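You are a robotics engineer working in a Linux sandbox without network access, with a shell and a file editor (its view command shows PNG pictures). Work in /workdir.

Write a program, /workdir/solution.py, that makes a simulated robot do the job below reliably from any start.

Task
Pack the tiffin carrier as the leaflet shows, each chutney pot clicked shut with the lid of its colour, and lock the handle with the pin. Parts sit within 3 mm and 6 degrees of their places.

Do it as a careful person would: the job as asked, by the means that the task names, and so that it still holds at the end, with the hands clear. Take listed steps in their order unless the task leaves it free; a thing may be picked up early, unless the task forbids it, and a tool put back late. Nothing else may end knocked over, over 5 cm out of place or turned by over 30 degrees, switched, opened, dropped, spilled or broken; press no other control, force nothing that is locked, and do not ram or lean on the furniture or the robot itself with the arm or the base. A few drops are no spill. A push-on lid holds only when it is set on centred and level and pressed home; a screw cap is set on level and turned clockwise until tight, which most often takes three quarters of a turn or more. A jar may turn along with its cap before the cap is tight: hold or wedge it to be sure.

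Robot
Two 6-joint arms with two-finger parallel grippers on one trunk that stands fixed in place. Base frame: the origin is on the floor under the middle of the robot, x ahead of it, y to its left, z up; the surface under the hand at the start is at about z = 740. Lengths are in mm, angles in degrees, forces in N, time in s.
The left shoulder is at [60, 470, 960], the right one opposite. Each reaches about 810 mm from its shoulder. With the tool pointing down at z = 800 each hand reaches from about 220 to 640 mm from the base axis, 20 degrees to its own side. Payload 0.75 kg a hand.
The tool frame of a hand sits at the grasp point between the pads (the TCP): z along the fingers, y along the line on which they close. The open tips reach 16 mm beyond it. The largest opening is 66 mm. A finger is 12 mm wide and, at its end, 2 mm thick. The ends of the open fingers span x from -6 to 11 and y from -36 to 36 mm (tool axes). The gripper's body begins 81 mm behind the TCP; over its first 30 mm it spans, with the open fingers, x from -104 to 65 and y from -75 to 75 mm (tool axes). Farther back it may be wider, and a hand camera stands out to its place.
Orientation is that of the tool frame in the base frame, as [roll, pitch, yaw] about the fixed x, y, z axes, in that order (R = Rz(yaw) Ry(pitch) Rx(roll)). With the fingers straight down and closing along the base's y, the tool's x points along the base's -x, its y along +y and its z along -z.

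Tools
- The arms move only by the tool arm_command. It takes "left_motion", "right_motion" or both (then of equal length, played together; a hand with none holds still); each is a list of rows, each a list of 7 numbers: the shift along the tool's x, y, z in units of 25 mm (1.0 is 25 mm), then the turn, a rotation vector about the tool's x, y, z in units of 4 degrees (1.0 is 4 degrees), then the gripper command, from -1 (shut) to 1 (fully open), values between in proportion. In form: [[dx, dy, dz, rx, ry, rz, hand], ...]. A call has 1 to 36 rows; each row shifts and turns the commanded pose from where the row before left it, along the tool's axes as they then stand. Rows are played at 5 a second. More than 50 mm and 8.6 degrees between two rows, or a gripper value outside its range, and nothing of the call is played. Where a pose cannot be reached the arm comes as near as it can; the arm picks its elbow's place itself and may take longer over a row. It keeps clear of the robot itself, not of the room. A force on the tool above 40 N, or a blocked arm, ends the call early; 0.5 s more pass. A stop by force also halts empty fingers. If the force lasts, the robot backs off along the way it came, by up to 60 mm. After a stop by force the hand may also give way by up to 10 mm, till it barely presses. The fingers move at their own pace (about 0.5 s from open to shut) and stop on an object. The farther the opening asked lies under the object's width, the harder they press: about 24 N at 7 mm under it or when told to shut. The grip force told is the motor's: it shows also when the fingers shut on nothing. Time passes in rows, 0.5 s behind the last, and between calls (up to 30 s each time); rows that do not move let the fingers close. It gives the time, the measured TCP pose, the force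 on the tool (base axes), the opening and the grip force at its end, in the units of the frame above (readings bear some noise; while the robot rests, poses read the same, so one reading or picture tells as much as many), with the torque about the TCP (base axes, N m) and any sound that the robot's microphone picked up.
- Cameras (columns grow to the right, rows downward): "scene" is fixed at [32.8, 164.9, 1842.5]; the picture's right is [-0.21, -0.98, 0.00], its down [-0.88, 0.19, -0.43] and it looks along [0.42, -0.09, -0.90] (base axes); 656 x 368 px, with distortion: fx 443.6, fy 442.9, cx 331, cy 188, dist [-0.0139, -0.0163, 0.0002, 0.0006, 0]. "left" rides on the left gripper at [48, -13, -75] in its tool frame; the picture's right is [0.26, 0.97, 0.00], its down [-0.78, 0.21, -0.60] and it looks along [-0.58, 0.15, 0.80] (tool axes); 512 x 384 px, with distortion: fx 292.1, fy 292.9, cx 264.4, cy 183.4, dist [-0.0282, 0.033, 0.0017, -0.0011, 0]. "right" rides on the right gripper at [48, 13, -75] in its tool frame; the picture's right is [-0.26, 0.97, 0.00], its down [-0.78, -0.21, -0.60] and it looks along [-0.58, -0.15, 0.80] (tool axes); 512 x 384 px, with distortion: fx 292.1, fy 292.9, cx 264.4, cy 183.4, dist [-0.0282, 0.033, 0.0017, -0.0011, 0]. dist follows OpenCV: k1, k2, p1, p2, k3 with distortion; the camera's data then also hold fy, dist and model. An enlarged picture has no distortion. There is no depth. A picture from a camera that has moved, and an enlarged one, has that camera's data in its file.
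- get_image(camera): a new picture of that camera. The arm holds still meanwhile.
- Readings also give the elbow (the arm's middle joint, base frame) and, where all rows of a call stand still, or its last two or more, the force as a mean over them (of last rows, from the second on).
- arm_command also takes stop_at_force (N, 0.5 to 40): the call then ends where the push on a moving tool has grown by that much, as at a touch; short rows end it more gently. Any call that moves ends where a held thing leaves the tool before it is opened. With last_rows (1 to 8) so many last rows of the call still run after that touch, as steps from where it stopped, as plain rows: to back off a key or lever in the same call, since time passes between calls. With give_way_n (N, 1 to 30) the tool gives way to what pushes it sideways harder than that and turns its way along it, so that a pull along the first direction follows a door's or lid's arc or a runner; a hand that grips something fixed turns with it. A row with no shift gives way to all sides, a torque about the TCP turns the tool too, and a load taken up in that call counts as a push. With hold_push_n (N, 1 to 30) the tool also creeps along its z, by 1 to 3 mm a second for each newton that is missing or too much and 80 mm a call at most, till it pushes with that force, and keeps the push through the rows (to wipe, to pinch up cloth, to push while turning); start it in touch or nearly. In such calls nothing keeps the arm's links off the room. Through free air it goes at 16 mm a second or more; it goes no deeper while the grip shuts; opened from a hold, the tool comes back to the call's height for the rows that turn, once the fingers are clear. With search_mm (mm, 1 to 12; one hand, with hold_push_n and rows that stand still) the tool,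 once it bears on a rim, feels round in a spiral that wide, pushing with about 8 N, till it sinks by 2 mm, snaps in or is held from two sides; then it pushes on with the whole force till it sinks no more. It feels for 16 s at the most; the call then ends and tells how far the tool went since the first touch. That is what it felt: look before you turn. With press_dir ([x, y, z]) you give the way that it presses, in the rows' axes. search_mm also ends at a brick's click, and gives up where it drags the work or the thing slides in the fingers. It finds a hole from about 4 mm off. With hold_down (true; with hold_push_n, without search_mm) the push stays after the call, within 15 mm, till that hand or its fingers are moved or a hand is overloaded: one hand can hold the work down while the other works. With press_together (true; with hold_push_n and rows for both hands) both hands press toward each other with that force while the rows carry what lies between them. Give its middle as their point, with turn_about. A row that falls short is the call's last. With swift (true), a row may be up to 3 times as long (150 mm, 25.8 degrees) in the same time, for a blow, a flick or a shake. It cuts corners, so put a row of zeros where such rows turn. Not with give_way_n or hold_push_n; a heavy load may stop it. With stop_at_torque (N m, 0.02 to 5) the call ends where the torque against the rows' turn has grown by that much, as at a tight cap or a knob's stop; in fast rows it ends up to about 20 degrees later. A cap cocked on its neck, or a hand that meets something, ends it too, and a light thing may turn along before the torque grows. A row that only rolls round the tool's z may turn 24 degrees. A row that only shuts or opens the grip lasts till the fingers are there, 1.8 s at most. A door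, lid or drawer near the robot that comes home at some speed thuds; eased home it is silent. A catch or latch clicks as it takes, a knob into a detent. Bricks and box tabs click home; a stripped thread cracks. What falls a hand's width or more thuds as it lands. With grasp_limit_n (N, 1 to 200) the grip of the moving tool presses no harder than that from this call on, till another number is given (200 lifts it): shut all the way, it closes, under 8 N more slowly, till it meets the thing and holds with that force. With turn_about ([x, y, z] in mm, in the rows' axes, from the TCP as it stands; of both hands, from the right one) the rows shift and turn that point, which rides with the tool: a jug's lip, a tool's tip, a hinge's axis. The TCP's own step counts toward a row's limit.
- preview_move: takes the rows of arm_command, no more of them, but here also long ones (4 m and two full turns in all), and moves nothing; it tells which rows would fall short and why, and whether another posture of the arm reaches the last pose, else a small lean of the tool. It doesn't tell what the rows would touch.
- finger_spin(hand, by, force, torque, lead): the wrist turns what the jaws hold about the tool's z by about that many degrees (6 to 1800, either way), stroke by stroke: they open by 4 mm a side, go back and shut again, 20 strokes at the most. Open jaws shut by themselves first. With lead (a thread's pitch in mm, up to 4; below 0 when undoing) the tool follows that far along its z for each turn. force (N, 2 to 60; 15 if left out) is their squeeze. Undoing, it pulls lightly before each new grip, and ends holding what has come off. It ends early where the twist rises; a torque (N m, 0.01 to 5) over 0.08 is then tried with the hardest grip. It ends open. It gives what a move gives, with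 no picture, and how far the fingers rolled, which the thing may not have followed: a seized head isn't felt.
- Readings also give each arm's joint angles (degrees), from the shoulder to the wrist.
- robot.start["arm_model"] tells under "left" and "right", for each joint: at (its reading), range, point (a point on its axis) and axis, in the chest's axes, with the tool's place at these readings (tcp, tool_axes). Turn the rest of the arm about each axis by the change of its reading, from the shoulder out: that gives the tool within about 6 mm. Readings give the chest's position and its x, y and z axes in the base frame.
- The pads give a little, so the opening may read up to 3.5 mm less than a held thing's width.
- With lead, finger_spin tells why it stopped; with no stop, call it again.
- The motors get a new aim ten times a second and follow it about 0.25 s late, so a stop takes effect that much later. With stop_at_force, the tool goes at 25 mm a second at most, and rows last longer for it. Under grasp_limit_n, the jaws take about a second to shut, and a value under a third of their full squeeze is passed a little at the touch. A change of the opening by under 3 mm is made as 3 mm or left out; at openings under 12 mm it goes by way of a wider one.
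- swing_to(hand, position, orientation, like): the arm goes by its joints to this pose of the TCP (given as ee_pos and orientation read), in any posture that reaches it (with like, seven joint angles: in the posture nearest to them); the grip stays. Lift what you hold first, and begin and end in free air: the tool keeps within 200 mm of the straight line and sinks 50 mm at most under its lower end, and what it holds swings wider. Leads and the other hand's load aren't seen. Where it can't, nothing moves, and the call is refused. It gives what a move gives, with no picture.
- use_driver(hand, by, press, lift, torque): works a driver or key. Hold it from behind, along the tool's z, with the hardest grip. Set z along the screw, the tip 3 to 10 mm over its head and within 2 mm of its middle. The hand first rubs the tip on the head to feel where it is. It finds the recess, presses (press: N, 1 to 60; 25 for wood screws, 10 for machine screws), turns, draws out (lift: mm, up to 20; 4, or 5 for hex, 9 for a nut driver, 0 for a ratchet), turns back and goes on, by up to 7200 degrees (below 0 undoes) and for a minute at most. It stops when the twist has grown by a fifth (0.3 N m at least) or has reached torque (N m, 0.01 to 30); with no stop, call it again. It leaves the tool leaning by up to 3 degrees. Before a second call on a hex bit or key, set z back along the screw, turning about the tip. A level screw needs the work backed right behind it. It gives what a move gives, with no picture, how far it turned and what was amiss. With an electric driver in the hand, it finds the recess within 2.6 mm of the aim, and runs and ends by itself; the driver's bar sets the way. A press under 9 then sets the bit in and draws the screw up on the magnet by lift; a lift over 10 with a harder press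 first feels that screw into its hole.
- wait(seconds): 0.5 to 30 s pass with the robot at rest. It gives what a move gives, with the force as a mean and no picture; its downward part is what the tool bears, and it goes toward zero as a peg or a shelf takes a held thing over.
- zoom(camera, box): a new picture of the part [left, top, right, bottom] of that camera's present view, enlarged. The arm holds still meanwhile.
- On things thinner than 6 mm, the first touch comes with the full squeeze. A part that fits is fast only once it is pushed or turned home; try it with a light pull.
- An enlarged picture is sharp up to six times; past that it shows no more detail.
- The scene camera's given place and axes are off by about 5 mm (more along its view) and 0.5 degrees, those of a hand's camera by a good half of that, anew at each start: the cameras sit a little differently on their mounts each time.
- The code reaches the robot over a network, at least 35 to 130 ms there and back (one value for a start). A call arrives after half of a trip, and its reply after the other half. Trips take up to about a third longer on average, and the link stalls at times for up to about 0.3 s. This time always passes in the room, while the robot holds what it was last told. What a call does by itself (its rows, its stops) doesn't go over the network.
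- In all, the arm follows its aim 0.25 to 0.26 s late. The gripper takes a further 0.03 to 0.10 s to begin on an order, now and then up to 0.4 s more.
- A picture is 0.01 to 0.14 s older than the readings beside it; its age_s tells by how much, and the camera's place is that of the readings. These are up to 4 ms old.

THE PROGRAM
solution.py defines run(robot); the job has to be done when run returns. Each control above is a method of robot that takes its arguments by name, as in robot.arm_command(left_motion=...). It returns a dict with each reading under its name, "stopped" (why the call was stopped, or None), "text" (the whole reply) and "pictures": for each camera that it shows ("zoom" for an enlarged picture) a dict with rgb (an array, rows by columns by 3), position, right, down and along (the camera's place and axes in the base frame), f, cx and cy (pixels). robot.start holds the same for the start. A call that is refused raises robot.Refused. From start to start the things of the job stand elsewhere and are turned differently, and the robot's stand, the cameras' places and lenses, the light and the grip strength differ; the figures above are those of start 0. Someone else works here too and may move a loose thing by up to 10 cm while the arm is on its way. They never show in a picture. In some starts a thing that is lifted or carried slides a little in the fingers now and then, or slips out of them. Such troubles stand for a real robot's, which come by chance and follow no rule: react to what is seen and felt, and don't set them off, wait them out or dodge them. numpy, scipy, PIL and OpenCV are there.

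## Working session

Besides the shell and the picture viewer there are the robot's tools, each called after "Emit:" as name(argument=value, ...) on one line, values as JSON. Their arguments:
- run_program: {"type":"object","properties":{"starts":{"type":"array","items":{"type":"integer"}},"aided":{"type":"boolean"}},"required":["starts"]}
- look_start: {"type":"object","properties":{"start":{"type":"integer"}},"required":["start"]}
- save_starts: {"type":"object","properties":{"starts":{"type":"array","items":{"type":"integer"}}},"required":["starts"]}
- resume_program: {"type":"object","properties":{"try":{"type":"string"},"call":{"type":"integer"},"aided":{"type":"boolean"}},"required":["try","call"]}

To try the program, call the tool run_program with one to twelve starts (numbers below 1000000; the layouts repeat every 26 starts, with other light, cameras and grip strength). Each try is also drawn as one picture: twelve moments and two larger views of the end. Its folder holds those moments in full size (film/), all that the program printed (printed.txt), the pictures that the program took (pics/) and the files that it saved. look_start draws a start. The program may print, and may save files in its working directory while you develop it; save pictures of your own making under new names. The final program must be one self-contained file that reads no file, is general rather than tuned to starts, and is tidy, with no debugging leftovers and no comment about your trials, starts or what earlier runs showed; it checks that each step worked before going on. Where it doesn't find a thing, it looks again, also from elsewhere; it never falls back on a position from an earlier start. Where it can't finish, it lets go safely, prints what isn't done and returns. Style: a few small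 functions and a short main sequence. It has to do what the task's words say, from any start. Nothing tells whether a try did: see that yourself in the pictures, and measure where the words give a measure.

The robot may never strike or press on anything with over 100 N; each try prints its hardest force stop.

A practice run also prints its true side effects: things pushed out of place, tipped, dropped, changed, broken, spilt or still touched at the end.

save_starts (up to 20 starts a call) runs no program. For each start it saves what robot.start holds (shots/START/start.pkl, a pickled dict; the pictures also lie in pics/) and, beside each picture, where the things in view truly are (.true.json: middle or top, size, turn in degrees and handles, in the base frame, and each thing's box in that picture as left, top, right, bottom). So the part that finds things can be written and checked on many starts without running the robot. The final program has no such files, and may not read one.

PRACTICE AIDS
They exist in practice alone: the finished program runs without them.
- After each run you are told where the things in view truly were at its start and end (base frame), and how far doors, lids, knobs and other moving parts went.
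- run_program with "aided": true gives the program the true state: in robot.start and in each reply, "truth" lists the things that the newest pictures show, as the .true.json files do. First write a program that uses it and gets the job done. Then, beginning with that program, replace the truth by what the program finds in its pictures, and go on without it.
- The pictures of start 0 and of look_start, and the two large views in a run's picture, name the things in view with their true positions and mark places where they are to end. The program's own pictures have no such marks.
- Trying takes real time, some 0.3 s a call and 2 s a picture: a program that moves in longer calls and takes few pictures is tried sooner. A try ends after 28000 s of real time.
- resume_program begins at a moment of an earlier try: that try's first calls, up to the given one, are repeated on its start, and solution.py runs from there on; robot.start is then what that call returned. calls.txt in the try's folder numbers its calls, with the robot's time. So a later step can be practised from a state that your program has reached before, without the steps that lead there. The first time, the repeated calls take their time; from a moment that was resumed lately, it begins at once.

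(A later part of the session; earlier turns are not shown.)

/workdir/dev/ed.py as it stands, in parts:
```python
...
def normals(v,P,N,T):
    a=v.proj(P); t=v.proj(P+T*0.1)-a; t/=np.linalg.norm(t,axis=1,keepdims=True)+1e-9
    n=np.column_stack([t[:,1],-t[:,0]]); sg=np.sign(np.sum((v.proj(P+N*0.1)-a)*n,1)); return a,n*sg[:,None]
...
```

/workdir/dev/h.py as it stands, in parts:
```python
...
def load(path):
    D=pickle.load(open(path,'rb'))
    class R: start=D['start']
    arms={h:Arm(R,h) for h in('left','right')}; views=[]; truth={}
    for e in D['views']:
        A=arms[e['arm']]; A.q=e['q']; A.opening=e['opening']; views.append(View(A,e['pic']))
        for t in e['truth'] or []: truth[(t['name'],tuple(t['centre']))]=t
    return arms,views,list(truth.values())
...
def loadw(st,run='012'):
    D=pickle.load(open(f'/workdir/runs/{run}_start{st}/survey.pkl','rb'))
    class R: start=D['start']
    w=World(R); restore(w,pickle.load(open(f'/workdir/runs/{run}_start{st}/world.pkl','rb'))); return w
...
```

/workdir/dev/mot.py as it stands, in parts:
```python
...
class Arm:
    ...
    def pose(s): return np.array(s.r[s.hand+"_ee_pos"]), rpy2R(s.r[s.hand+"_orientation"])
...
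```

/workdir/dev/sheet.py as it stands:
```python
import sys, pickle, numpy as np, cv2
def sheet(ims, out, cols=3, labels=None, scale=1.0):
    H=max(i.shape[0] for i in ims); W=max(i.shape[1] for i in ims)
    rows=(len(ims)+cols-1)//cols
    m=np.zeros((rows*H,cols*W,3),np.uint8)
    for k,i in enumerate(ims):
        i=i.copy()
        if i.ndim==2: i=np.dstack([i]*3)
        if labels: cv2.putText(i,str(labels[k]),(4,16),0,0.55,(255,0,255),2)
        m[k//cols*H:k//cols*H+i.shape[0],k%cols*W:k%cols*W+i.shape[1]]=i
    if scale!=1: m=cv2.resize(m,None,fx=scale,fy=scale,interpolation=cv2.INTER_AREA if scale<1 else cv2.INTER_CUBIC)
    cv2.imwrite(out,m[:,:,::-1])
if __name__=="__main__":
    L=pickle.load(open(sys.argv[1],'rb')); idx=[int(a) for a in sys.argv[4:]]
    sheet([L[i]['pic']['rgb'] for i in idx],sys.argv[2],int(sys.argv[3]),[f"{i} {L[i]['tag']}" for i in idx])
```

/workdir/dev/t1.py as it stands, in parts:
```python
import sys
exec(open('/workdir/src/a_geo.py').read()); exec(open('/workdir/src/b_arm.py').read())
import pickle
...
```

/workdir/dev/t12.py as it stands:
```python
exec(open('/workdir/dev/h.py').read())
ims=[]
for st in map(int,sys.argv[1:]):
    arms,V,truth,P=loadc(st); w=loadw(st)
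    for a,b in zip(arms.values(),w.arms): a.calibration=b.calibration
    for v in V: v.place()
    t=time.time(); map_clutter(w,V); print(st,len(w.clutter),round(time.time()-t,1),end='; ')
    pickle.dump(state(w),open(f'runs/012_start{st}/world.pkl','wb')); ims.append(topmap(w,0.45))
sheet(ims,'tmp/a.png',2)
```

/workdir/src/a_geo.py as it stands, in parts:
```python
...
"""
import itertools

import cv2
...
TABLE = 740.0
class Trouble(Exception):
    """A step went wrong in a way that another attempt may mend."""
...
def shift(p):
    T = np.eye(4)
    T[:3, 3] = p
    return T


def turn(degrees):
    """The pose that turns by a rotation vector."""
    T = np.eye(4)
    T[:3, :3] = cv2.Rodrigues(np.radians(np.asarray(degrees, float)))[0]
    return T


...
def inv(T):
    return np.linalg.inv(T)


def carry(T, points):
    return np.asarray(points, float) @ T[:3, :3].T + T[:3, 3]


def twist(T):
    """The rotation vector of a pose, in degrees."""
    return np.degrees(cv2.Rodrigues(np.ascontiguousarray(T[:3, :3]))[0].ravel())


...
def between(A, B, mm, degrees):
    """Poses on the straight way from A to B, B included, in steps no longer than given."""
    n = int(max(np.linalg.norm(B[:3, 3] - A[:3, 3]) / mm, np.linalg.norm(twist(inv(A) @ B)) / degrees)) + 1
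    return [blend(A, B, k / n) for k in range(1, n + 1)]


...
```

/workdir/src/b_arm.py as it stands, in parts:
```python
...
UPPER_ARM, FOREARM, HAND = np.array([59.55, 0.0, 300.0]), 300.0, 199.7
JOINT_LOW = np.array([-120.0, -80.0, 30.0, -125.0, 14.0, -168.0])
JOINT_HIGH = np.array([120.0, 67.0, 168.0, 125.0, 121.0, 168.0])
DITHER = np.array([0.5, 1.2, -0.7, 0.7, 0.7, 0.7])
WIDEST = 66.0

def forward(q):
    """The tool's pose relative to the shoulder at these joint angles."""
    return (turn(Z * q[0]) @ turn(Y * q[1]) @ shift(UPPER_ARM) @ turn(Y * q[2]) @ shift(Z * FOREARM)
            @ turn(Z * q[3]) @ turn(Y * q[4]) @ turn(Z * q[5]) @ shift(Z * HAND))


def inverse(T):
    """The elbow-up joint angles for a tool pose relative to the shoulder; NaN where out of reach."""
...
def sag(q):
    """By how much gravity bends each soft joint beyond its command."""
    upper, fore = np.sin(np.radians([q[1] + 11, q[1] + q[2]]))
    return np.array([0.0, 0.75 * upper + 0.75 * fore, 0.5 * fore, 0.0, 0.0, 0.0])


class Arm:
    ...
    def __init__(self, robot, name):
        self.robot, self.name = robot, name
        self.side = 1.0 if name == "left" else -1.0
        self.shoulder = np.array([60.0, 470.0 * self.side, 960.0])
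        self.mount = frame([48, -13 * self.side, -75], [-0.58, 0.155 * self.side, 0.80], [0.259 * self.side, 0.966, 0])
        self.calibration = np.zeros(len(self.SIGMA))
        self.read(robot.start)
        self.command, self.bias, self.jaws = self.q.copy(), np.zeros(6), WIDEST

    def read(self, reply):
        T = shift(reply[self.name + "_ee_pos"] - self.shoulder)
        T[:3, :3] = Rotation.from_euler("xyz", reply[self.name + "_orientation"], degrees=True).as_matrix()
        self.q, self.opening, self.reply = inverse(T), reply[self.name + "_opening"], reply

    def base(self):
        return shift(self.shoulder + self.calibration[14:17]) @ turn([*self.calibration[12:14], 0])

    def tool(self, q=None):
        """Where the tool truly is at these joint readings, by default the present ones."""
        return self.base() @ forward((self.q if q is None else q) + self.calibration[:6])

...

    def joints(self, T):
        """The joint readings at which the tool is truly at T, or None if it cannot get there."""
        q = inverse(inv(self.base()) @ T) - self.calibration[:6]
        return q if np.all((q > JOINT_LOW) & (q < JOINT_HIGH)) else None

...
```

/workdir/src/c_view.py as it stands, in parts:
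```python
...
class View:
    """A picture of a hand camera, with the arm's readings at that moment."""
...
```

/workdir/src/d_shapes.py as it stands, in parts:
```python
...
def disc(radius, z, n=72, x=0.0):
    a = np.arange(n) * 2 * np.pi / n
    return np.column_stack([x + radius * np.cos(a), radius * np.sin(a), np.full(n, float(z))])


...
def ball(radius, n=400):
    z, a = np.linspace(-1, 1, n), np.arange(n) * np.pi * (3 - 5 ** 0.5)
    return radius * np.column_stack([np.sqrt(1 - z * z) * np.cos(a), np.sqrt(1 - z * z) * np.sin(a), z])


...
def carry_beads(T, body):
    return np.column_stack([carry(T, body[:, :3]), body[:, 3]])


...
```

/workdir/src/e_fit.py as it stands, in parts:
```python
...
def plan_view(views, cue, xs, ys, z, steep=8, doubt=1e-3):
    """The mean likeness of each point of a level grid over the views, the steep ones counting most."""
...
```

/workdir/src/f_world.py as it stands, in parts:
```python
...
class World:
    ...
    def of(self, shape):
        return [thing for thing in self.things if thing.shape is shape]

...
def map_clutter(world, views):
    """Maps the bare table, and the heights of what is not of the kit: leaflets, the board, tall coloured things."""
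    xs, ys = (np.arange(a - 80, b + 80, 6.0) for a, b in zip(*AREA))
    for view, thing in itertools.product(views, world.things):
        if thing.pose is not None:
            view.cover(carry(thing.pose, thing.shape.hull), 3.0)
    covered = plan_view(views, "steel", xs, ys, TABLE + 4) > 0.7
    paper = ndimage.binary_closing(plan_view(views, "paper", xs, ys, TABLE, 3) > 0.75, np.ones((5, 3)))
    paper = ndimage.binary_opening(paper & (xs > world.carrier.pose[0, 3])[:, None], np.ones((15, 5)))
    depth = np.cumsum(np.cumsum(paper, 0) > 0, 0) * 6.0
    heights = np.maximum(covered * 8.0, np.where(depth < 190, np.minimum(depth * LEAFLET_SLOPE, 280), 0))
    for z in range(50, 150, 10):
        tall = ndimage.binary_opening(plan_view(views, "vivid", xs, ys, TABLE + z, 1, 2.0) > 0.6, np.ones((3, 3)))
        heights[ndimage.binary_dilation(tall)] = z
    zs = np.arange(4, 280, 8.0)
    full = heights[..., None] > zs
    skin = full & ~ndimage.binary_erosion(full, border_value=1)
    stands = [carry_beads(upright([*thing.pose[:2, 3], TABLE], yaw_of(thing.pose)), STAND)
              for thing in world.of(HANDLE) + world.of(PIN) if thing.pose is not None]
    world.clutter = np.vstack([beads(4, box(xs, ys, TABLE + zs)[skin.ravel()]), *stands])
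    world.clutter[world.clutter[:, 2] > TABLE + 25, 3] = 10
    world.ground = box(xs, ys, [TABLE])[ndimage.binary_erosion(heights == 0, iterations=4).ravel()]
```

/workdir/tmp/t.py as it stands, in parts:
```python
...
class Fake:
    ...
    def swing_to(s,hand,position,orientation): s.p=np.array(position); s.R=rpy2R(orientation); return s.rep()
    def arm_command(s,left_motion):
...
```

View /workdir/tmp/a.png

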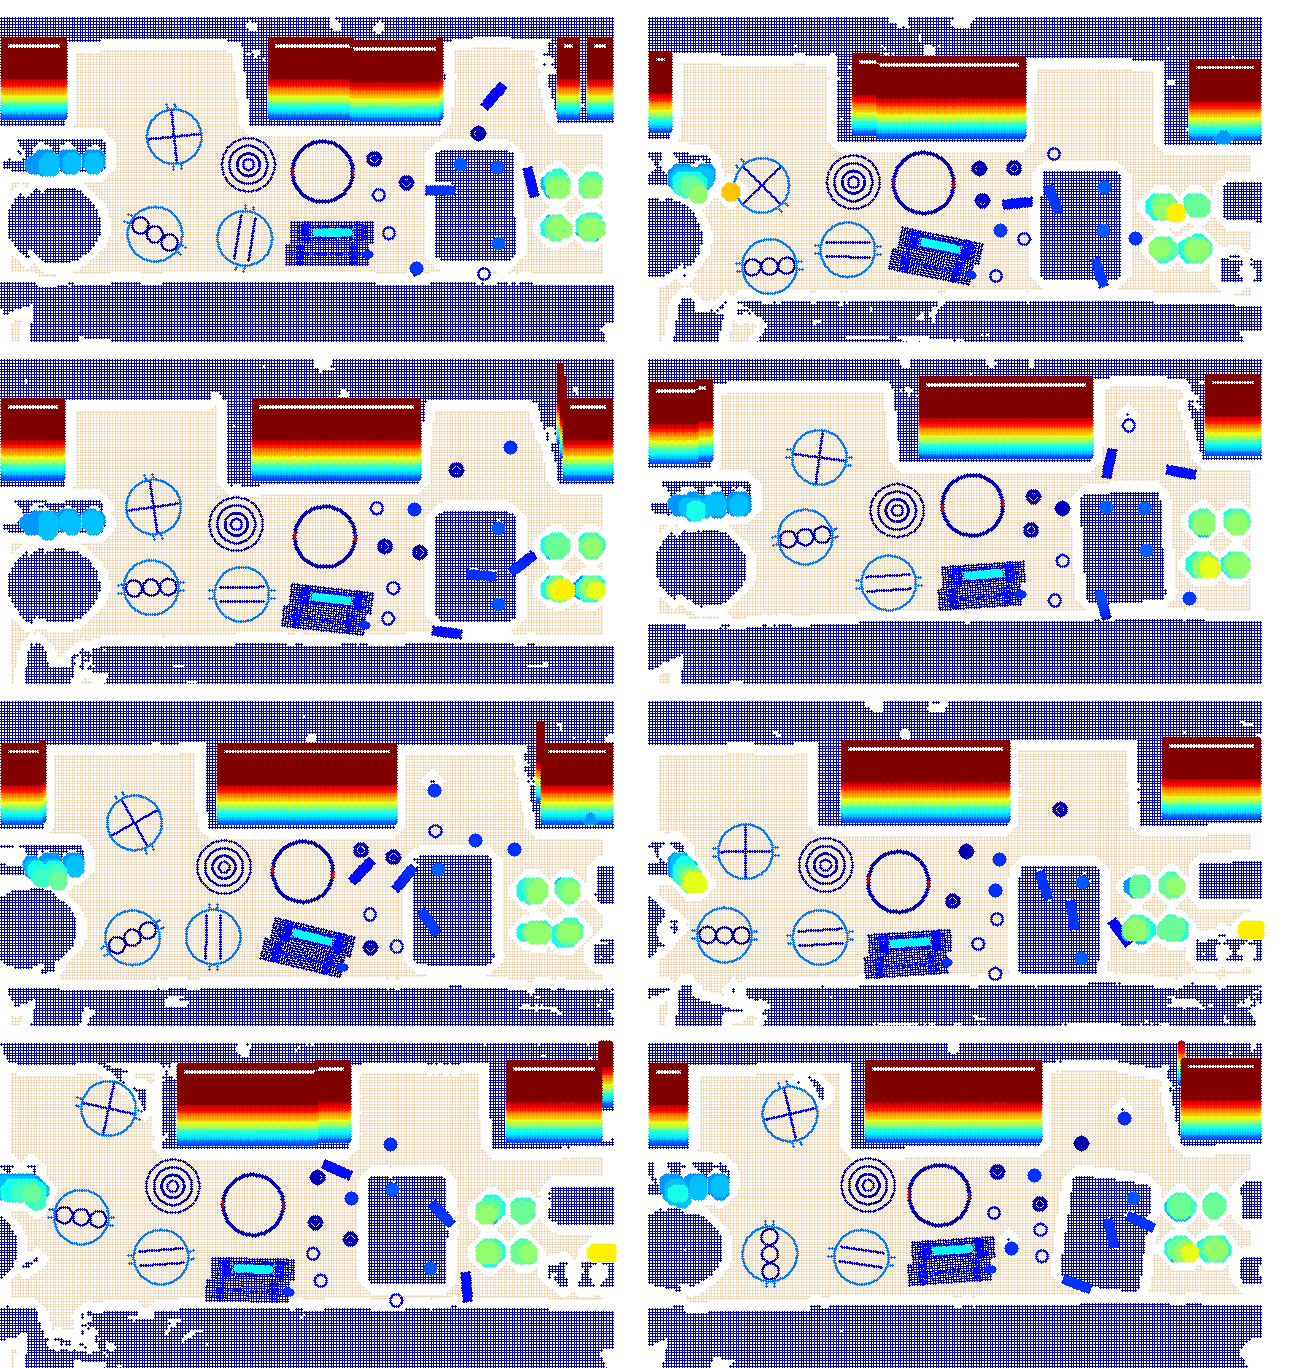

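```bash
cd /workdir; python3 - <<'E'
s=open('/workdir/src/f_world.py').read()
s=s.replace('''    paper = ndimage.binary_closing(plan_view(views, "paper", xs, ys, TABLE, 3) > 0.75, np.ones((5, 3)))
    paper = ndimage.binary_opening(paper & (xs > world.carrier.pose[0, 3])[:, None], np.ones((15, 5)))
''','''    paper = ndimage.binary_closing(covered & (plan_view(views, "paper", xs, ys, TABLE, 3) > 0.25), np.ones((5, 3)))
    paper = ndimage.binary_opening(paper & (xs > world.carrier.pose[0, 3])[:, None], np.ones((15, 5)))
''').replace('''    for z in range(50, 150, 10):
        tall = ndimage.binary_opening(plan_view(views, "vivid", xs, ys, TABLE + z, 1, 2.0) > 0.6, np.ones((3, 3)))
        heights[ndimage.binary_dilation(tall)] = z
''','''    for z in range(50, 120, 10):
        tall = ndimage.binary_opening(plan_view(views, "vivid", xs, ys, TABLE + z, 1, 2.0) > 0.6, np.ones((3, 3)))
        heights[tall & (heights < z)] = z
''').replace('''    skin = full & ~ndimage.binary_erosion(full, border_value=1)
''','''    skin = full & ~ndimage.binary_erosion(full, border_value=1)
    skin[..., 0] &= ~ndimage.binary_erosion(full[..., 0], iterations=2, border_value=1)
''').replace("TABLE + 25, 3] = 10","TABLE + 25, 3] = 8")
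open('/workdir/src/f_world.py','w').write(s)

s=open('/workdir/src/b_arm.py').read()
i=s.index('    def joints(self, T):')
s=s[:i]+'''    def joints(self, T, spare=0.0):
        """The joint readings at which the tool is truly at T, or None if it cannot get there."""
        q = inverse(inv(self.base()) @ T) - self.calibration[:6]
        return q if np.all((q > JOINT_LOW + spare) & (q < JOINT_HIGH - spare)) else None

    def mirrored(self, q):
        return np.array(q, float) * [self.side, 1, 1, self.side, 1, self.side]

    def send(self, commands, **options):
        """Plays these joint commands as rows; a call that ends early raises Trouble."""
        for start in range(0, len(commands), 36):
            part = commands[start:start + 36]
            poses = [forward(q) for q in [self.command] + part]
            steps = [inv(A) @ B for A, B in zip(poses, poses[1:])]
            rows = [[*map(float, S[:3, 3] / 25), *map(float, twist(S) / 4), 2 * self.jaws / WIDEST - 1] for S in steps]
            self.read(self.robot.arm_command(**{self.name + "_motion": rows}, **options))
            self.command = part[-1]
            if self.reply["stopped"]:
                why, self.command, self.wish = self.reply["stopped"], self.q - sag(self.q), self.q.copy()
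                self.resync()
                raise Trouble(f"the {self.name} arm stopped: {why}")

    def resync(self):
        """Sets the robot's commanded pose anew, so that it and the one kept here agree."""
        T = forward(self.command)
        like = np.insert(self.mirrored(self.command) * [-1, 1, 1, -1, 1, -1], 2, 0.0)
        try:
            self.read(self.robot.swing_to(
                hand=self.name, position=(T[:3, 3] + self.shoulder).tolist(), like=like.tolist(),
                orientation=Rotation.from_matrix(T[:3, :3]).as_euler("xyz", degrees=True).tolist()))
        except self.robot.Refused:
            pass

    def follow(self, path, dither=0.0, **options):
        """Passes through these joint readings, a row each. Dither frees the joints from their friction."""
        shakes = np.broadcast_to(dither, len(path)) * (-1.0) ** np.arange(len(path))
        self.wish = path[-1]
        commands = [q - sag(q) + self.bias + DITHER * shake for q, shake in zip([*path, path[-1]], [*shakes, 0.0])]
        self.send(commands, **options)

    def travel(self, *stops, mm=32.0):
        """Moves by the joints through these readings, gently at both ends."""
        fine = np.vstack([np.linspace(a, b, 20) for a, b in zip([self.wish, *stops], stops)])
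        steps = [inv(forward(a)) @ forward(b) for a, b in zip(fine, fine[1:])]
        run = np.r_[0, np.cumsum([max(np.linalg.norm(S[:3, 3]) / mm, np.linalg.norm(twist(S)) / 6.5) for S in steps])]
        n = int(run[-1]) + 3
        at = np.cumsum(np.minimum(np.minimum(np.arange(1, n + 1), np.arange(n, 0, -1)), 2.5))
        self.follow(list(np.column_stack([np.interp(at / at[-1] * run[-1], run, angles) for angles in fine.T])))

    def line(self, T, mm=10.0, dither=1.0, **options):
        """Moves the tool straight to T; with dither it ends by letting that die away."""
        path = [self.joints(P) for P in between(self.tool(self.wish), T, mm, 3.0)]
        if any(q is None for q in path) or abs(np.diff([self.wish] + path, axis=0)).max() > 30:
            raise Trouble(f"the {self.name} arm cannot reach")
        fading = FADING if dither else []
        self.follow(path + [path[-1]] * len(fading), dither * np.r_[np.ones(len(path)), fading], **options)

    def miss(self):
        """From where the tool is to where it should be."""
        return self.tool(self.wish)[:3, 3] - self.tool()[:3, 3]

    def settle(self, T, within=0.6, mm=10.0):
        """Brings the tool to T in free air, and learns by how much the joints stay off their commands."""
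        for _ in range(6):
            self.line(T, mm)
            if np.linalg.norm(self.miss()) < within and abs(self.wish - self.q).max() < 0.5:
                return
            self.bias = np.clip(self.bias + 0.8 * (self.wish - self.q), -2.5, 2.5)

    def set_jaws(self, opening, force=200.0):
        self.jaws = float(np.clip(opening, 0, WIDEST))
        self.send([self.command] * 2, grasp_limit_n=force)

    def look(self, box=(0, 0, 512, 384)):
        reply = self.robot.zoom(camera=self.name, box=[int(edge) for edge in box])
        return View(self, reply["pictures"]["zoom"])
'''
s=s.replace("self.command, self.bias, self.jaws = self.q.copy(), np.zeros(6), WIDEST","self.wish, self.command, self.bias = self.q.copy(), self.q - sag(self.q), np.zeros(6)\n        self.jaws, self.load, self.hold = WIDEST, None, None")
s=s.replace("WIDEST = 66.0","FADING = np.linspace(1.3, 0.4, 12)\nWIDEST = 66.0")
open('/workdir/src/b_arm.py','w').write(s)
E
cat > src/g_plan.py <<'E'

# ---------------------------------------------------------------- planning grips and ways

class Solid:
    """A convex body, held as planes that bound it."""

    def __init__(self, corners):
        self.corners, self.low, self.high = corners, corners.min(0) - 45, corners.max(0) + 45
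        self.normals = np.vstack([np.unique(ConvexHull(corners).equations[:, :3].round(3), axis=0), ball(1, 70)])
        self.offsets = (corners @ self.normals.T).max(0)

    def gap(self, points, radii):
        near = ((points > self.low) & (points < self.high)).all(1)
        return ((points[near] @ self.normals.T - self.offsets).max(1) - radii[near]).min(initial=28.0)


FINGER = Solid(np.vstack([box(xs, ys, [z]) for z, xs, ys in [
    (16, (-4, 8), (0, 2)), (-29.5, (-22, 23), (2.5, 21)), (-47, (-27.5, 27.5), (3.5, 26)), (-74, (-19, 19), (4, 26))]]))
BODY = [Solid(corners) for corners in (
    np.vstack([box([-20, 20], [-75, 75], [-74]), box([-31, 31], [-75, 75], [-100])]), box([-38, 20], [-18, 18], [-131, -98]),
    np.vstack([box([x], [-21, 21], [z]) for x, z in [(-104, -96), (-114, -118), (-73, -136), (-38, -134), (-38, -115)]]),
    box([-40, 40], [-30, 30], [-245, -131]))]
CAMERA = {side: Solid(box([41, 65], [-13 * side - 11, -13 * side + 11], [-94, -70])) for side in (1, -1)}
DOWN = turn(Y * 180)


def room(arm, T, opening, obstacles, load=None):
    """The least gap between the hand at T, with its load, and the obstacles or the table."""
    points, radii = carry(inv(T), obstacles[:, :3]), obstacles[:, 3]
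    solids = BODY + [CAMERA[arm.side]] + ([load] if load else [])
    folded = np.column_stack([points[:, 0], abs(points[:, 1]) - opening / 2, points[:, 2]])
    tips = carry(T, box([-4, 8], [-opening / 2 - 2, opening / 2 + 2], [16]))[:, 2].min() - TABLE
    lowest = min(carry(T, solid.corners)[:, 2].min() for solid in solids) - TABLE
    return min(FINGER.gap(folded, radii), *(solid.gap(points, radii) for solid in solids), 3 * tips, lowest)


def around(obstacles, point, radius):
    return obstacles[np.linalg.norm(obstacles[:, :2] - point[:2], axis=1) < radius]


class Grip:
    """A way to hold a part: the tool's pose in the part's frame, the width between the pads, the squeeze,
    and a cost for being awkward."""

    def __init__(self, contact, pad, lean, width, force, tilt=0.0, cost=0.0):
        self.pose = contact @ turn(X * tilt) @ turn(Y * -lean) @ DOWN @ shift([-2, 0, -pad])
        self.width, self.force = width, force
        self.cost = cost + 0.1 * ((lean + 5) / 25) ** 2 + 0.1 * (tilt / 25) ** 2


def grips_of(shape):
    leans = range(-30, 46, 5)
    if shape in TINS:
        return [Grip(turn(Z * side) @ shift([0, RIM - 1, RIM_HEIGHT - 19]) @ turn(Z * flip), 16, lean, 2, 200, cost=abs(lean) / 100 + abs(side) / 300)
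                for side in (-16, 0, 16) for flip in (0, 180) for lean in range(-25, 26, 5)]
    if shape is ROLL:
        return [Grip(shift(X * along), 12, lean, 25, 4, tilt, abs(along) / 120)
                for along in (-18, -9, 0, 9, 18) for lean in range(-30, 46, 10) for tilt in range(-32, 33, 8)]
    if shape is LADDOO:
        return [Grip(np.eye(4), 12.5, lean, 33, 4, tilt) for lean in leans for tilt in (-12, 0, 12)]
    if shape in POTS.values():
        return [Grip(shift(Z * z), 16, lean, 32, 10, cost=abs(z - 15) / 50) for lean in leans for z in (15, 19)]
    if shape in CAPS.values():
        return [Grip(shift(Z * (3 + abs(lean) / 15)), 16, lean, 35, 10) for lean in leans]
    if shape is LID:
        return [Grip(shift(Z * (11.5 + abs(lean) / 15)), 16, lean, 30, 200) for lean in leans]
    if shape is HANDLE:
        return [Grip(shift(Z * 44), 10, lean, 18, 200) for lean in leans]
    return [Grip(shift(X * -91), 10, lean, 18, 200, cost=abs(lean - 35) / 30) for lean in leans]


def alike(shape, pose):
    """The poses in which the part looks the same as in this one."""
    return [pose @ turn(Z * yaw) for yaw in range(0, 360, shape.period or 15)]


def headroom(world, pose):
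    """How far a part at this pose has to rise to be clear of the carrier's uprights, or of its neighbours."""
    inside = np.linalg.norm((pose - world.carrier.pose)[:2, 3]) < 75
    return world.carrier.pose[2, 3] + POST_TOP + 30 - pose[2, 3] if inside else 45.0


def way_in(world, pose, grip):
    """The tool's poses from the grip back to where the open hand begins its approach."""
    T, top = pose @ grip.pose, headroom(world, pose)
    if top > 45:
        return [shift(Z * z) @ T for z in (0, 15, 40, top / 2, top)]
    return [T @ shift(-Z * z) for z in (0, 15, 35, 60)]


def rate(world, arm, thing, grip, pose, obstacles, picking):
    """The risk of using this grip at the best of the poses that are like this one, and that pose."""
    best = np.inf, pose
    for P in alike(thing.shape, pose):
        T, top = P @ grip.pose, headroom(world, P)
        way = (way_in(world, P, grip) if picking else []) + [shift(Z * z) @ T for z in (0, 15, 40, top / 2, top)]
        qs = [arm.joints(T, 4.0), arm.joints(way[-1], 3.0)]
        if qs[0] is None or qs[1] is None or abs(qs[0] - qs[1]).max() > 60:
            continue
        risk = base = 0.03 * (qs[0][5] / 150) ** 2 + 0.03 * (qs[0][3] / 60) ** 2 + 0.1 * np.exp((35 - qs[1][2]) / 10)
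        near = np.vstack([obstacles, carry_beads(P, thing.shape.body - [0, 0, 0, 4])]) if picking else obstacles
        for k, W in enumerate(way):
            opening = grip.width + (10 if picking else 5)
            own = picking and k < len(way) - 5
            risk = max(risk, base + np.exp(-room(arm, W, opening, near if own else obstacles) / 3))
            if risk > min(best[0], 2.0) or arm.joints(W, 3.0) is None:
                break
        else:
            best = risk, P
    return best


def rate_all(world, arm, thing, grips, pose, picking):
    obstacles = around(world.obstacles(but=thing), pose[:3, 3], 270)
    return [rate(world, arm, thing, grip, pose, obstacles, picking) for grip in grips]


class Plan:
    """The least risky of these grips for taking a thing at one pose and setting it down at another."""

    def __init__(self, world, arm, thing, source, target, grips=None):
        grips = grips or grips_of(thing.shape)
        sets = rate_all(world, arm, thing, grips, target, False)
        self.usable = [(grip, risk, pose) for grip, (risk, pose) in zip(grips, sets) if risk < np.inf]
        takes = rate_all(world, arm, thing, [grip for grip, _, _ in self.usable], source, True)
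        options = [(risk + more + grip.cost, grip, start, end) for (grip, risk, end), (more, start) in zip(self.usable, takes)]
        self.arm = arm
        self.risk, self.grip, self.source, self.target = min(options, key=lambda option: option[0], default=(np.inf, None, None, None))
E
cat > dev/t13.py <<'E'
exec(open('/workdir/dev/h.py').read())
def desc(p):
    if p.risk==np.inf: return f'none({len(p.usable)})'
    G=p.grip.pose; T=p.target@G; S=p.source@G
    lean=np.degrees(np.arcsin(-G[2,0])); tilt=np.degrees(np.arcsin(G[2,1]))
    return f'{p.risk:.2f}({len(p.usable)}) lean{lean:.0f} tilt{tilt:.0f}'
if __name__=='__main__':
  for st in map(int,sys.argv[1:]):
    w=loadw(st); C=w.carrier.pose; print('start',st,C[:3,3])
    def test(th,target,direct=False):
        t=time.time(); target=C@target
        p=Plan(w,w.left,th,th.pose,target); best=min(p.usable,key=lambda u:u[1]+u[0].cost,default=None)
        if best: G=best[0].pose; b=f'room {-3*np.log(best[1]):.1f} lean{np.degrees(np.arcsin(-G[2,0])):.0f} tilt{np.degrees(np.arcsin(G[2,1])):.0f} at{(G@[2,0,12,1])[0]:.0f}'
        else: b='NONE'
        print(' ',th.name,b,'| direct',desc(p),f'{time.time()-t:.0f}s'); th.pose=target; th.packed=True
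    test(w.things[1],shift([0,0,4.3]))
    for th,y in zip(w.of(ROLL),(32,-32,0)): test(th,shift([0,y,4.3+3+12.6]))
    test(w.things[2],shift([0,0,44.7]))
    for th,x in zip(w.of(POTS['green'])+w.of(POTS['red']),(38,-38,0)): test(th,shift([x,0,47.7]))
    for th,x in zip(w.of(CAPS['green'])+w.of(CAPS['red']),(38,-38,0)): test(th,shift([x,0,47.7+20]))
    test(w.things[3],shift([0,0,85.1]))
    for th,(x,y) in zip(w.of(LADDOO),((25,25),(25,-25),(-25,25),(-25,-25))): test(th,shift([x,y,85.1+3+16.3]))
    test(w.of(LID)[0],shift([0,0,126]))
    test(w.of(HANDLE)[0],shift([0,0,146]))
E
python3 dev/t12.py 0 1 2 4 5 8 10 11; echo; (python3 dev/t13.py 0 > tmp/o1 2>&1 & python3 dev/t13.py 8 > tmp/o2 2>&1; wait; cat tmp/o1 tmp/o2)
```

```text
0 16152 1.1; 1 15937 1.2; 2 16780 1.1; 4 15856 1.1; 5 16294 1.1; 8 15296 1.1; 10 14783 1.1; 11 15277 1.1; 
start 0 [538.18  82.94 740.09]
  ribbed tin room 6.4 lean-10 tilt0 at1 | direct 0.32(13) lean-10 tilt0 0s
  cheela roll NONE | direct none(0) 0s
  cheela roll room 1.5 lean0 tilt32 at0 | direct none(18) 0s
  cheela roll NONE | direct none(0) 0s
  three-well tin room 7.2 lean-10 tilt0 at1 | direct 0.29(14) lean-10 tilt0 0s
  green pot NONE | direct none(0) 0s
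  green pot room 1.4 lean30 tilt0 at-2 | direct 1.12(10) lean30 tilt0 1s
  red pot room -0.8 lean-25 tilt0 at2 | direct 1.55(7) lean-25 tilt0 0s
  green lid NONE | direct none(0) 0s
  green lid room 3.4 lean30 tilt0 at-2 | direct none(7) 0s
  red lid NONE | direct none(0) 0s
  quartered tin room 7.4 lean-10 tilt0 at1 | direct 0.32(23) lean10 tilt0 0s
  laddoo NONE | direct none(0) 1s
  laddoo NONE | direct none(0) 1s
  laddoo NONE | direct none(0) 0s
  laddoo NONE | direct none(0) 0s
  tiffin lid room 7.8 lean-20 tilt0 at1 | direct 0.25(9) lean-20 tilt0 1s
  handle room 6.5 lean-30 tilt0 at-1 | direct 0.65(5) lean30 tilt0 0s
start 8 [480.22 243.73 740.17]
  ribbed tin room 15.0 lean0 tilt0 at0 | direct 0.09(46) lean0 tilt0 1s
  cheela roll room 1.6 lean0 tilt-32 at0 | direct 1.83(11) lean-8 tilt32 1s
  cheela roll room 1.6 lean-8 tilt32 at0 | direct none(7) 1s
  cheela roll NONE | direct none(0) 1s
  three-well tin room 14.9 lean0 tilt0 at0 | direct 0.09(48) lean0 tilt0 1s
  green pot room 4.5 lean20 tilt0 at-1 | direct 0.37(24) lean20 tilt0 2s
  green pot room 4.6 lean20 tilt0 at-1 | direct 0.37(24) lean20 tilt0 2s
  red pot room 6.8 lean0 tilt0 at-0 | direct 0.16(21) lean0 tilt0 2s
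  green lid room 3.7 lean20 tilt0 at-1 | direct 0.46(15) lean20 tilt0 1s
  green lid room 3.8 lean20 tilt0 at-1 | direct 0.50(16) lean15 tilt0 1s
  red lid room 4.0 lean-5 tilt0 at0 | direct none(7) 1s
  quartered tin room 14.9 lean0 tilt0 at0 | direct 0.11(66) lean0 tilt0 1s
  laddoo room -1.2 lean-10 tilt0 at0 | direct 1.59(3) lean-10 tilt0 2s
  laddoo room -1.2 lean-10 tilt0 at0 | direct none(3) 2s
  laddoo room -1.2 lean-10 tilt0 at0 | direct none(3) 1s
  laddoo room -1.2 lean-10 tilt0 at0 | direct none(3) 1s
  tiffin lid room 15.3 lean-5 tilt0 at0 | direct 0.12(16) lean-5 tilt0 2s
  handle room 13.7 lean-5 tilt0 at-0 | direct 0.06(16) lean-5 tilt0 0s
```

```bash
cd /workdir; ls runs/*/*.pkl | grep -v 012; python3 - <<'E'
import pickle,glob
for f in sorted(glob.glob('/workdir/runs/0[01][0-9]_start0/log.pkl')):
    try:
        L=pickle.load(open(f,'rb')); t=[(i,e.get('tag')) for i,e in enumerate(L) if isinstance(e,dict) and 'pic' in e]
        print(f[-20:],len(t),t[:1],sorted({str(b)[:8] for a,b in t})[:14])
    except Exception as e: print(f,e)
E
```

```text
runs/004_start0/log.pkl
runs/005_start0/fit1.pkl
runs/005_start0/fit2.pkl
runs/005_start0/log.pkl
runs/005_start0/trace.pkl
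runs/005_start2/fit1.pkl
runs/005_start2/fit2.pkl
runs/005_start2/log.pkl
runs/005_start2/trace.pkl
runs/005_start7/fit1.pkl
runs/005_start7/fit2.pkl
runs/005_start7/log.pkl
runs/005_start7/trace.pkl
runs/007_start0/trace.pkl
runs/007_start3/trace.pkl
runs/008_start0/out.pkl
runs/008_start3/out.pkl
runs/009_start0/log.pkl
runs/010_start0/log.pkl
runs/011_start0/log.pkl
s/004_start0/log.pkl 30 [(0, 'ribbed')] ['carrier2', 'handle', 'handle2', 'handle2_', 'handle_z', 'leaf', 'lid', 'lid_z', 'pin', 'pin_z', 'pots', 'pots_z', 'ribbed', 'ribbed_z']
s/005_start0/log.pkl 90 [(0, 'v0')] ['b0+1', 'b0-1', 'b3+1', 'b3-1', 'b4+1', 'b4-1', 'b5+1', 'b5-1', 'v0', 'v1', 'v10', 'v11', 'v12', 'v13']
s/009_start0/log.pkl 63 [(0, 'ribside')] ['car0', 'car1', 'car1_z', 'car2', 'car2_z', 'car3', 'car3_z', 'handleen', 'handlesi', 'handleto', 'leaf', 'leaf_z', 'lidside', 'lidside_']
s/010_start0/log.pkl 6 [(0, 'f1')] ['f-0.5', 'f-0.8', 'f-1', 'f0', 'f0.5', 'f1']
s/011_start0/log.pkl 21 [(0, 'g1.0_-180')] ['f-0.5', 'f-0.8', 'f-1', 'f0', 'f0.5', 'f1', 'g-1.0_-1', 'g-1.0_-9', 'g-1.0_0', 'g-1.0_90', 'g1.0_-12', 'g1.0_-15', 'g1.0_-18', 'g1.0_-30']
```

```bash
cd /workdir; python3 - <<'E'
import pickle,sys; sys.path.insert(0,'dev')
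from sheet import sheet
import cv2
L=pickle.load(open('/workdir/runs/011_start0/log.pkl','rb'))
idx=[i for i,e in enumerate(L) if 'pic' in e]
print([(i,L[i]['tag']) for i in idx])
pick=[idx[k] for k in (0,1,2,3,4,5)]
sheet([cv2.resize(cv2.convertScaleAbs(L[i]['pic']['rgb'],alpha=1.6),(440,330)) for i in pick],'tmp/a.png',3,labels=[L[i]['tag'] for i in pick])
E
```

```text
[(0, 'g1.0_-180'), (1, 'g1.0_-150'), (2, 'g1.0_-120'), (3, 'g1.0_-90'), (4, 'g1.0_-60'), (5, 'g1.0_-30'), (6, 'g1.0_0'), (7, 'g1.0_30'), (8, 'g1.0_90'), (9, 'g1.0_120'), (10, 'g1.0_150'), (11, 'g-1.0_90'), (12, 'g-1.0_0'), (13, 'g-1.0_-90'), (14, 'g-1.0_-180'), (15, 'f1'), (16, 'f0.5'), (17, 'f0'), (18, 'f-0.5'), (19, 'f-0.8'), (20, 'f-1')]
```

View /workdir/tmp/a.png

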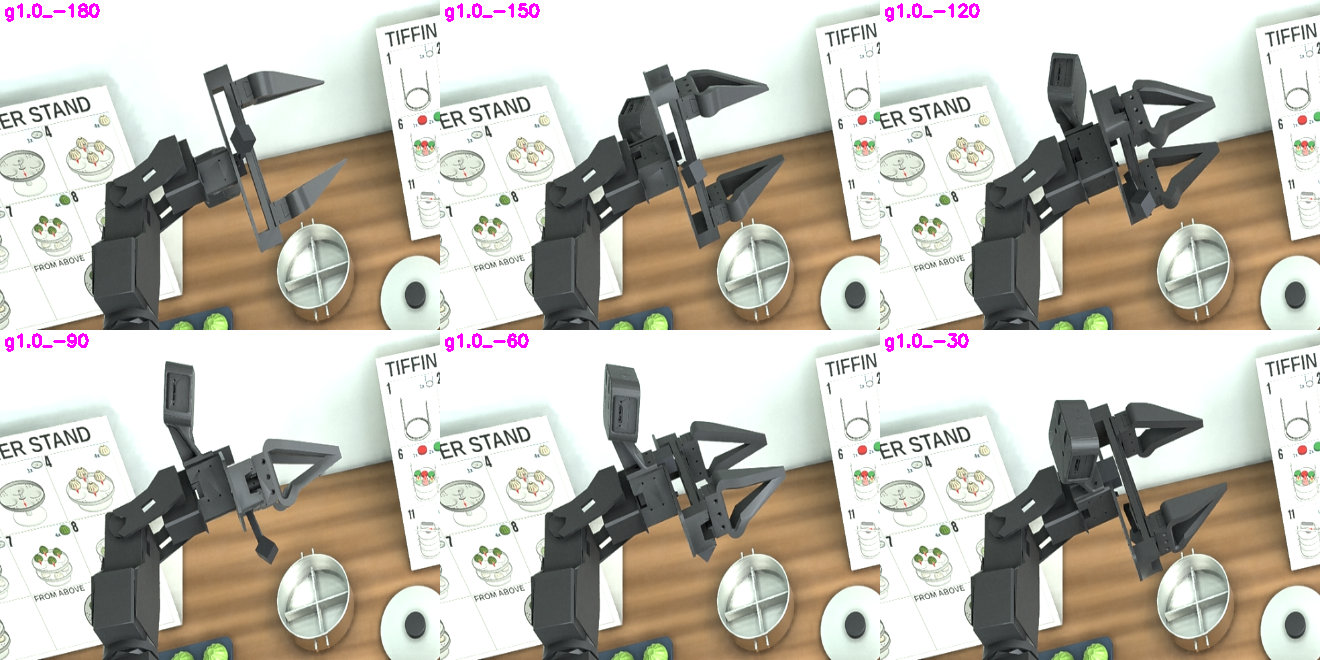

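```bash
cd /workdir; python3 - <<'E'
s=open('/workdir/src/g_plan.py').read()
s=s.replace('''    np.vstack([box([-20, 20], [-75, 75], [-74]), box([-31, 31], [-75, 75], [-100])]), box([-38, 20], [-18, 18], [-131, -98]),''',
'''    box([-20, 20], [-75, 75], [-98, -74]), box([-31, 31], [-50, 50], [-99, -95]), box([-38, 16], [-17, 17], [-131, -98]),''')
s=s.replace('''    box([-40, 40], [-30, 30], [-245, -131]))]
CAMERA = {side: Solid(box([41, 65], [-13 * side - 11, -13 * side + 11], [-94, -70])) for side in (1, -1)}''',
'''    np.vstack([disc(27, -131, 12), can(42, -240, -185, 12)]))]
CAMERA = {side: Solid(np.vstack([ball(13, 30) + [53, -13 * side, -82], [[20, -5 * side, -98]]])) for side in (1, -1)}''')
i=s.index('class Grip:')
s=s[:i]+'''class Grip:
    """A way to hold a part: the tool's pose in the part's frame, the width between the pads, the squeeze,
    the height from which the part is let go, and a cost for being awkward."""

    def __init__(self, contact, pad, lean, width, force, tilt=0.0, drop=0.0, cost=0.0):
        self.pose = contact @ turn(X * tilt) @ turn(Y * -lean) @ DOWN @ shift([-2, 0, -pad])
        self.width, self.force, self.drop = width, force, drop
        self.cost = cost + 0.1 * ((lean + 5) / 25) ** 2 + 0.05 * (tilt / 25) ** 2 + 0.015 * drop


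@functools.cache
def grips_of(shape):
    leans = range(-30, 46, 5)
    if shape in TINS:
        return [Grip(turn(Z * side) @ shift([0, RIM - 1, RIM_HEIGHT - 19]) @ turn(Z * flip), 16, lean, 2, 200,
                     cost=abs(lean) / 100 + abs(side) / 300)
                for side in (-16, 0, 16) for flip in (0, 180) for lean in range(-30, 31, 5)]
    if shape is ROLL:
        return [Grip(shift(X * along), 13.5, lean, 25, 4, tilt, 7 + abs(tilt) / 4 + more, abs(along) / 150)
                for along in range(-20, 21, 8) for lean in range(-24, 41, 8) for tilt in range(-42, 43, 6) for more in (0, 4, 8)]
    if shape is LADDOO:
        return [Grip(np.eye(4), 14.5, lean, 33, 4, tilt, drop) for lean in leans for tilt in (-8, 0, 8) for drop in (1, 4, 7)]
    if shape in POTS.values():
        return [Grip(shift(Z * z), 16, lean, 32, 10, cost=abs(z - 16) / 60) for lean in leans for z in (16, 20)]
    if shape in CAPS.values():
        return [Grip(shift(Z * (3 + abs(lean) / 15)), 16, lean, 35, 10) for lean in leans]
    if shape is LID:
        return [Grip(shift(Z * (11.5 + abs(lean) / 15)), 16, lean, 30, 200) for lean in leans]
    if shape is HANDLE:
        return [Grip(shift(Z * 44), 10, lean, 18, 200) for lean in leans]
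    return [Grip(shift(X * -91), 10, lean, 18, 200, cost=abs(lean - 35) / 30) for lean in leans]


def alike(shape, pose):
    """The poses in which the part looks the same as in this one."""
    return [pose @ turn(Z * yaw) for yaw in range(0, 360, shape.period or 10)]


def inside(world, pose):
    return np.linalg.norm((pose - world.carrier.pose)[:2, 3]) < 70


def ways_out(world, shape, pose, grip, picking):
    """Lists of tool poses that lead from holding a part at this pose out into free air."""
    T = shift(Z * (0 if picking else grip.drop)) @ pose @ grip.pose
    if not inside(world, pose):
        return [[shift(Z * z) @ T for z in (0, 15, 40)]]
    top = world.carrier.pose[2, 3] + POST_TOP + 12 + shape.rest * (shape.size < 45) - pose[2, 3]
    if shape.size > 45:
        return [[shift(Z * z) @ T for z in (0, 15, top / 2, top)]]
    across = world.carrier.pose[:3, 1] * -np.sign(world.carrier.pose[0, 1])
    return [[shift(Z * z) @ T for z in (0, 15, 45)] + [shift(Z * (45 + k * max(top - 45, 30)) + across * k * out) @ T for k in (0.3, 0.6, 1)]
            for out in (0, 60)]


def approach(pose, grip):
    """The tool's poses from the grip back to where the open hand begins to approach it."""
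    return [pose @ grip.pose @ shift(-Z * z) for z in (0, 20, 40, 60)]


def rate(world, arm, thing, grip, pose, obstacles, picking):
    """The least risk of using this grip at one of the poses that are like this one, that pose, and the way out."""
    best = 2.5, None, None
    for P in alike(thing.shape, pose):
        q = arm.joints(P @ grip.pose, 4.0)
        if q is None:
            continue
        base = 0.03 * (q[5] / 150) ** 2 + 0.03 * (q[3] / 60) ** 2 + 0.15 * np.exp((30 - q[2]) / 10)
        opening, checks = grip.width + (9 if picking else 4), []
        if picking:
            own = np.vstack([obstacles, carry_beads(P, thing.shape.body - [0, 0, 0, 4])])
            checks = [(W, own) for W in approach(P, grip)[:1 if inside(world, P) else 4]]
        for way in ways_out(world, thing.shape, P, grip, picking):
            risk = base
            for W, near in checks + [(W, obstacles) for W in way]:
                there = arm.joints(W, 2.0)
                blocked = there is None or abs(there - q).max() > 60
                risk = np.inf if blocked else max(risk, base + np.exp(-room(arm, W, opening, near) / 3))
                if risk >= best[0]:
                    break
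            else:
                best = risk, P, way
    return best


class Plan:
    """The least risky of these grips for taking a thing at one pose and setting it down at another."""

    def __init__(self, world, arm, thing, source, target, grips=None):
        near_source, near_target = (around(world.obstacles(but=thing), P[:3, 3], 250) for P in (source, target))
        self.arm, self.risk, self.usable = arm, np.inf, []
        for grip in grips or grips_of(thing.shape):
            risk, end, _ = rate(world, arm, thing, grip, target, near_target, False)
            if end is not None:
                self.usable.append((risk + grip.cost, grip, end))
        self.usable.sort(key=lambda option: option[0])
        for risk, grip, end in self.usable[:60]:
            more, start, _ = rate(world, arm, thing, grip, source, near_source, True)
            if start is not None and risk + more < self.risk:
                self.risk, self.grip, self.source, self.target = risk + more, grip, start, end
'''
open('/workdir/src/g_plan.py','w').write(s)
s=open('/workdir/src/a_geo.py').read()
s=s.replace("import itertools\n","import functools\nimport itertools\n")
open('/workdir/src/a_geo.py','w').write(s)
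s=open('/workdir/src/b_arm.py').read()
s=s.replace("[-120.0, -80.0, 30.0,","[-120.0, -80.0, 24.0,")
open('/workdir/src/b_arm.py','w').write(s)
s=open('/workdir/dev/t13.py').read()
s=s.replace("best=min(p.usable,key=lambda u:u[1]+u[0].cost,default=None)","best=p.usable[0] if p.usable else None")
s=s.replace("G=best[0].pose; b=f'room {-3*np.log(best[1]):.1f}","G=best[1].pose; b=f'room {-3*np.log(best[0]-best[1].cost):.1f} drop{best[1].drop:.0f}")
s=s.replace("(32,-32,0)","(31,-31,0)").replace("(G@[2,0,12,1])[0]","(G@[2,0,13.5,1])[0]")
open('/workdir/dev/t13.py','w').write(s)
E
(python3 dev/t13.py 0 > tmp/o1 2>&1 & python3 dev/t13.py 8 > tmp/o2 2>&1; wait; cat tmp/o1 tmp/o2)
```

```text
start 0 [538.18  82.94 740.09]
  ribbed tin room 12.0 drop0 lean0 tilt0 at17 | direct 0.16(28) lean0 tilt0 0s
  cheela roll room 1.7 drop15 lean8 tilt0 at4 | direct none(91) 4s
  cheela roll room 8.7 drop24 lean0 tilt36 at-4 | direct none(245) 4s
  cheela roll room 6.5 drop20 lean0 tilt18 at-4 | direct none(546) 6s
  three-well tin room 11.6 drop0 lean0 tilt0 at17 | direct 0.16(30) lean0 tilt0 0s
  green pot room -1.1 drop0 lean0 tilt0 at-0 | direct none(3) 2s
  green pot room 4.4 drop0 lean25 tilt0 at-1 | direct 0.50(20) lean30 tilt0 1s
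  red pot room 5.6 drop0 lean10 tilt0 at-0 | direct 0.34(23) lean15 tilt0 2s
  green lid room -1.2 drop0 lean0 tilt0 at-0 | direct none(5) 1s
  green lid room 3.2 drop0 lean-30 tilt0 at1 | direct none(10) 0s
  red lid room 2.9 drop0 lean-10 tilt0 at0 | direct none(13) 1s
  quartered tin room 10.9 drop0 lean0 tilt0 at17 | direct 0.17(37) lean0 tilt0 0s
  laddoo room 0.5 drop7 lean5 tilt8 at-0 | direct none(17) 8s
  laddoo room 1.3 drop7 lean-25 tilt0 at0 | direct none(78) 6s
  laddoo room 2.0 drop7 lean-15 tilt-8 at0 | direct none(95) 7s
  laddoo room 2.4 drop7 lean20 tilt0 at-0 | direct 0.76(68) lean20 tilt0 5s
  tiffin lid room 8.5 drop0 lean-15 tilt0 at1 | direct 0.20(11) lean-15 tilt0 1s
  handle room 8.1 drop0 lean-25 tilt0 at-1 | direct 0.47(7) lean25 tilt0 0s
start 8 [480.22 243.73 740.17]
  ribbed tin room 15.2 drop0 lean0 tilt0 at0 | direct 0.10(62) lean0 tilt0 1s
  cheela roll room 8.1 drop24 lean-6 tilt36 at4 | direct 1.35(401) lean0 tilt-36 11s
  cheela roll room 7.7 drop24 lean-6 tilt36 at4 | direct 1.60(263) lean-6 tilt36 10s
  cheela roll room 6.9 drop20 lean0 tilt18 at4 | direct none(596) 14s
  three-well tin room 15.1 drop0 lean0 tilt0 at0 | direct 0.10(66) lean0 tilt0 1s
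  green pot room 4.6 drop0 lean20 tilt0 at-1 | direct 0.38(29) lean20 tilt0 5s
  green pot room 4.7 drop0 lean20 tilt0 at-1 | direct 0.37(29) lean20 tilt0 4s
  red pot room 7.9 drop0 lean0 tilt0 at-0 | direct 0.14(29) lean0 tilt0 5s
  green lid room 3.1 drop0 lean10 tilt0 at-0 | direct 0.46(15) lean10 tilt0 3s
  green lid room 3.2 drop0 lean10 tilt0 at-0 | direct 0.50(15) lean15 tilt0 2s
  red lid room 3.6 drop0 lean-5 tilt0 at0 | direct none(16) 2s
  quartered tin room 15.1 drop0 lean0 tilt0 at0 | direct 0.11(78) lean0 tilt0 1s
  laddoo room 3.0 drop7 lean-15 tilt0 at0 | direct 0.59(125) lean-15 tilt0 19s
  laddoo room 2.9 drop7 lean-15 tilt0 at0 | direct 0.89(131) lean-30 tilt0 17s
  laddoo room 2.9 drop7 lean-15 tilt0 at0 | direct none(128) 16s
  laddoo room 2.7 drop7 lean-15 tilt0 at0 | direct 0.71(127) lean-20 tilt0 16s
  tiffin lid room 17.3 drop0 lean-5 tilt0 at0 | direct 0.11(16) lean-5 tilt0 2s
  handle room 14.7 drop0 lean-5 tilt0 at-0 | direct 0.06(16) lean-5 tilt0 0s
```

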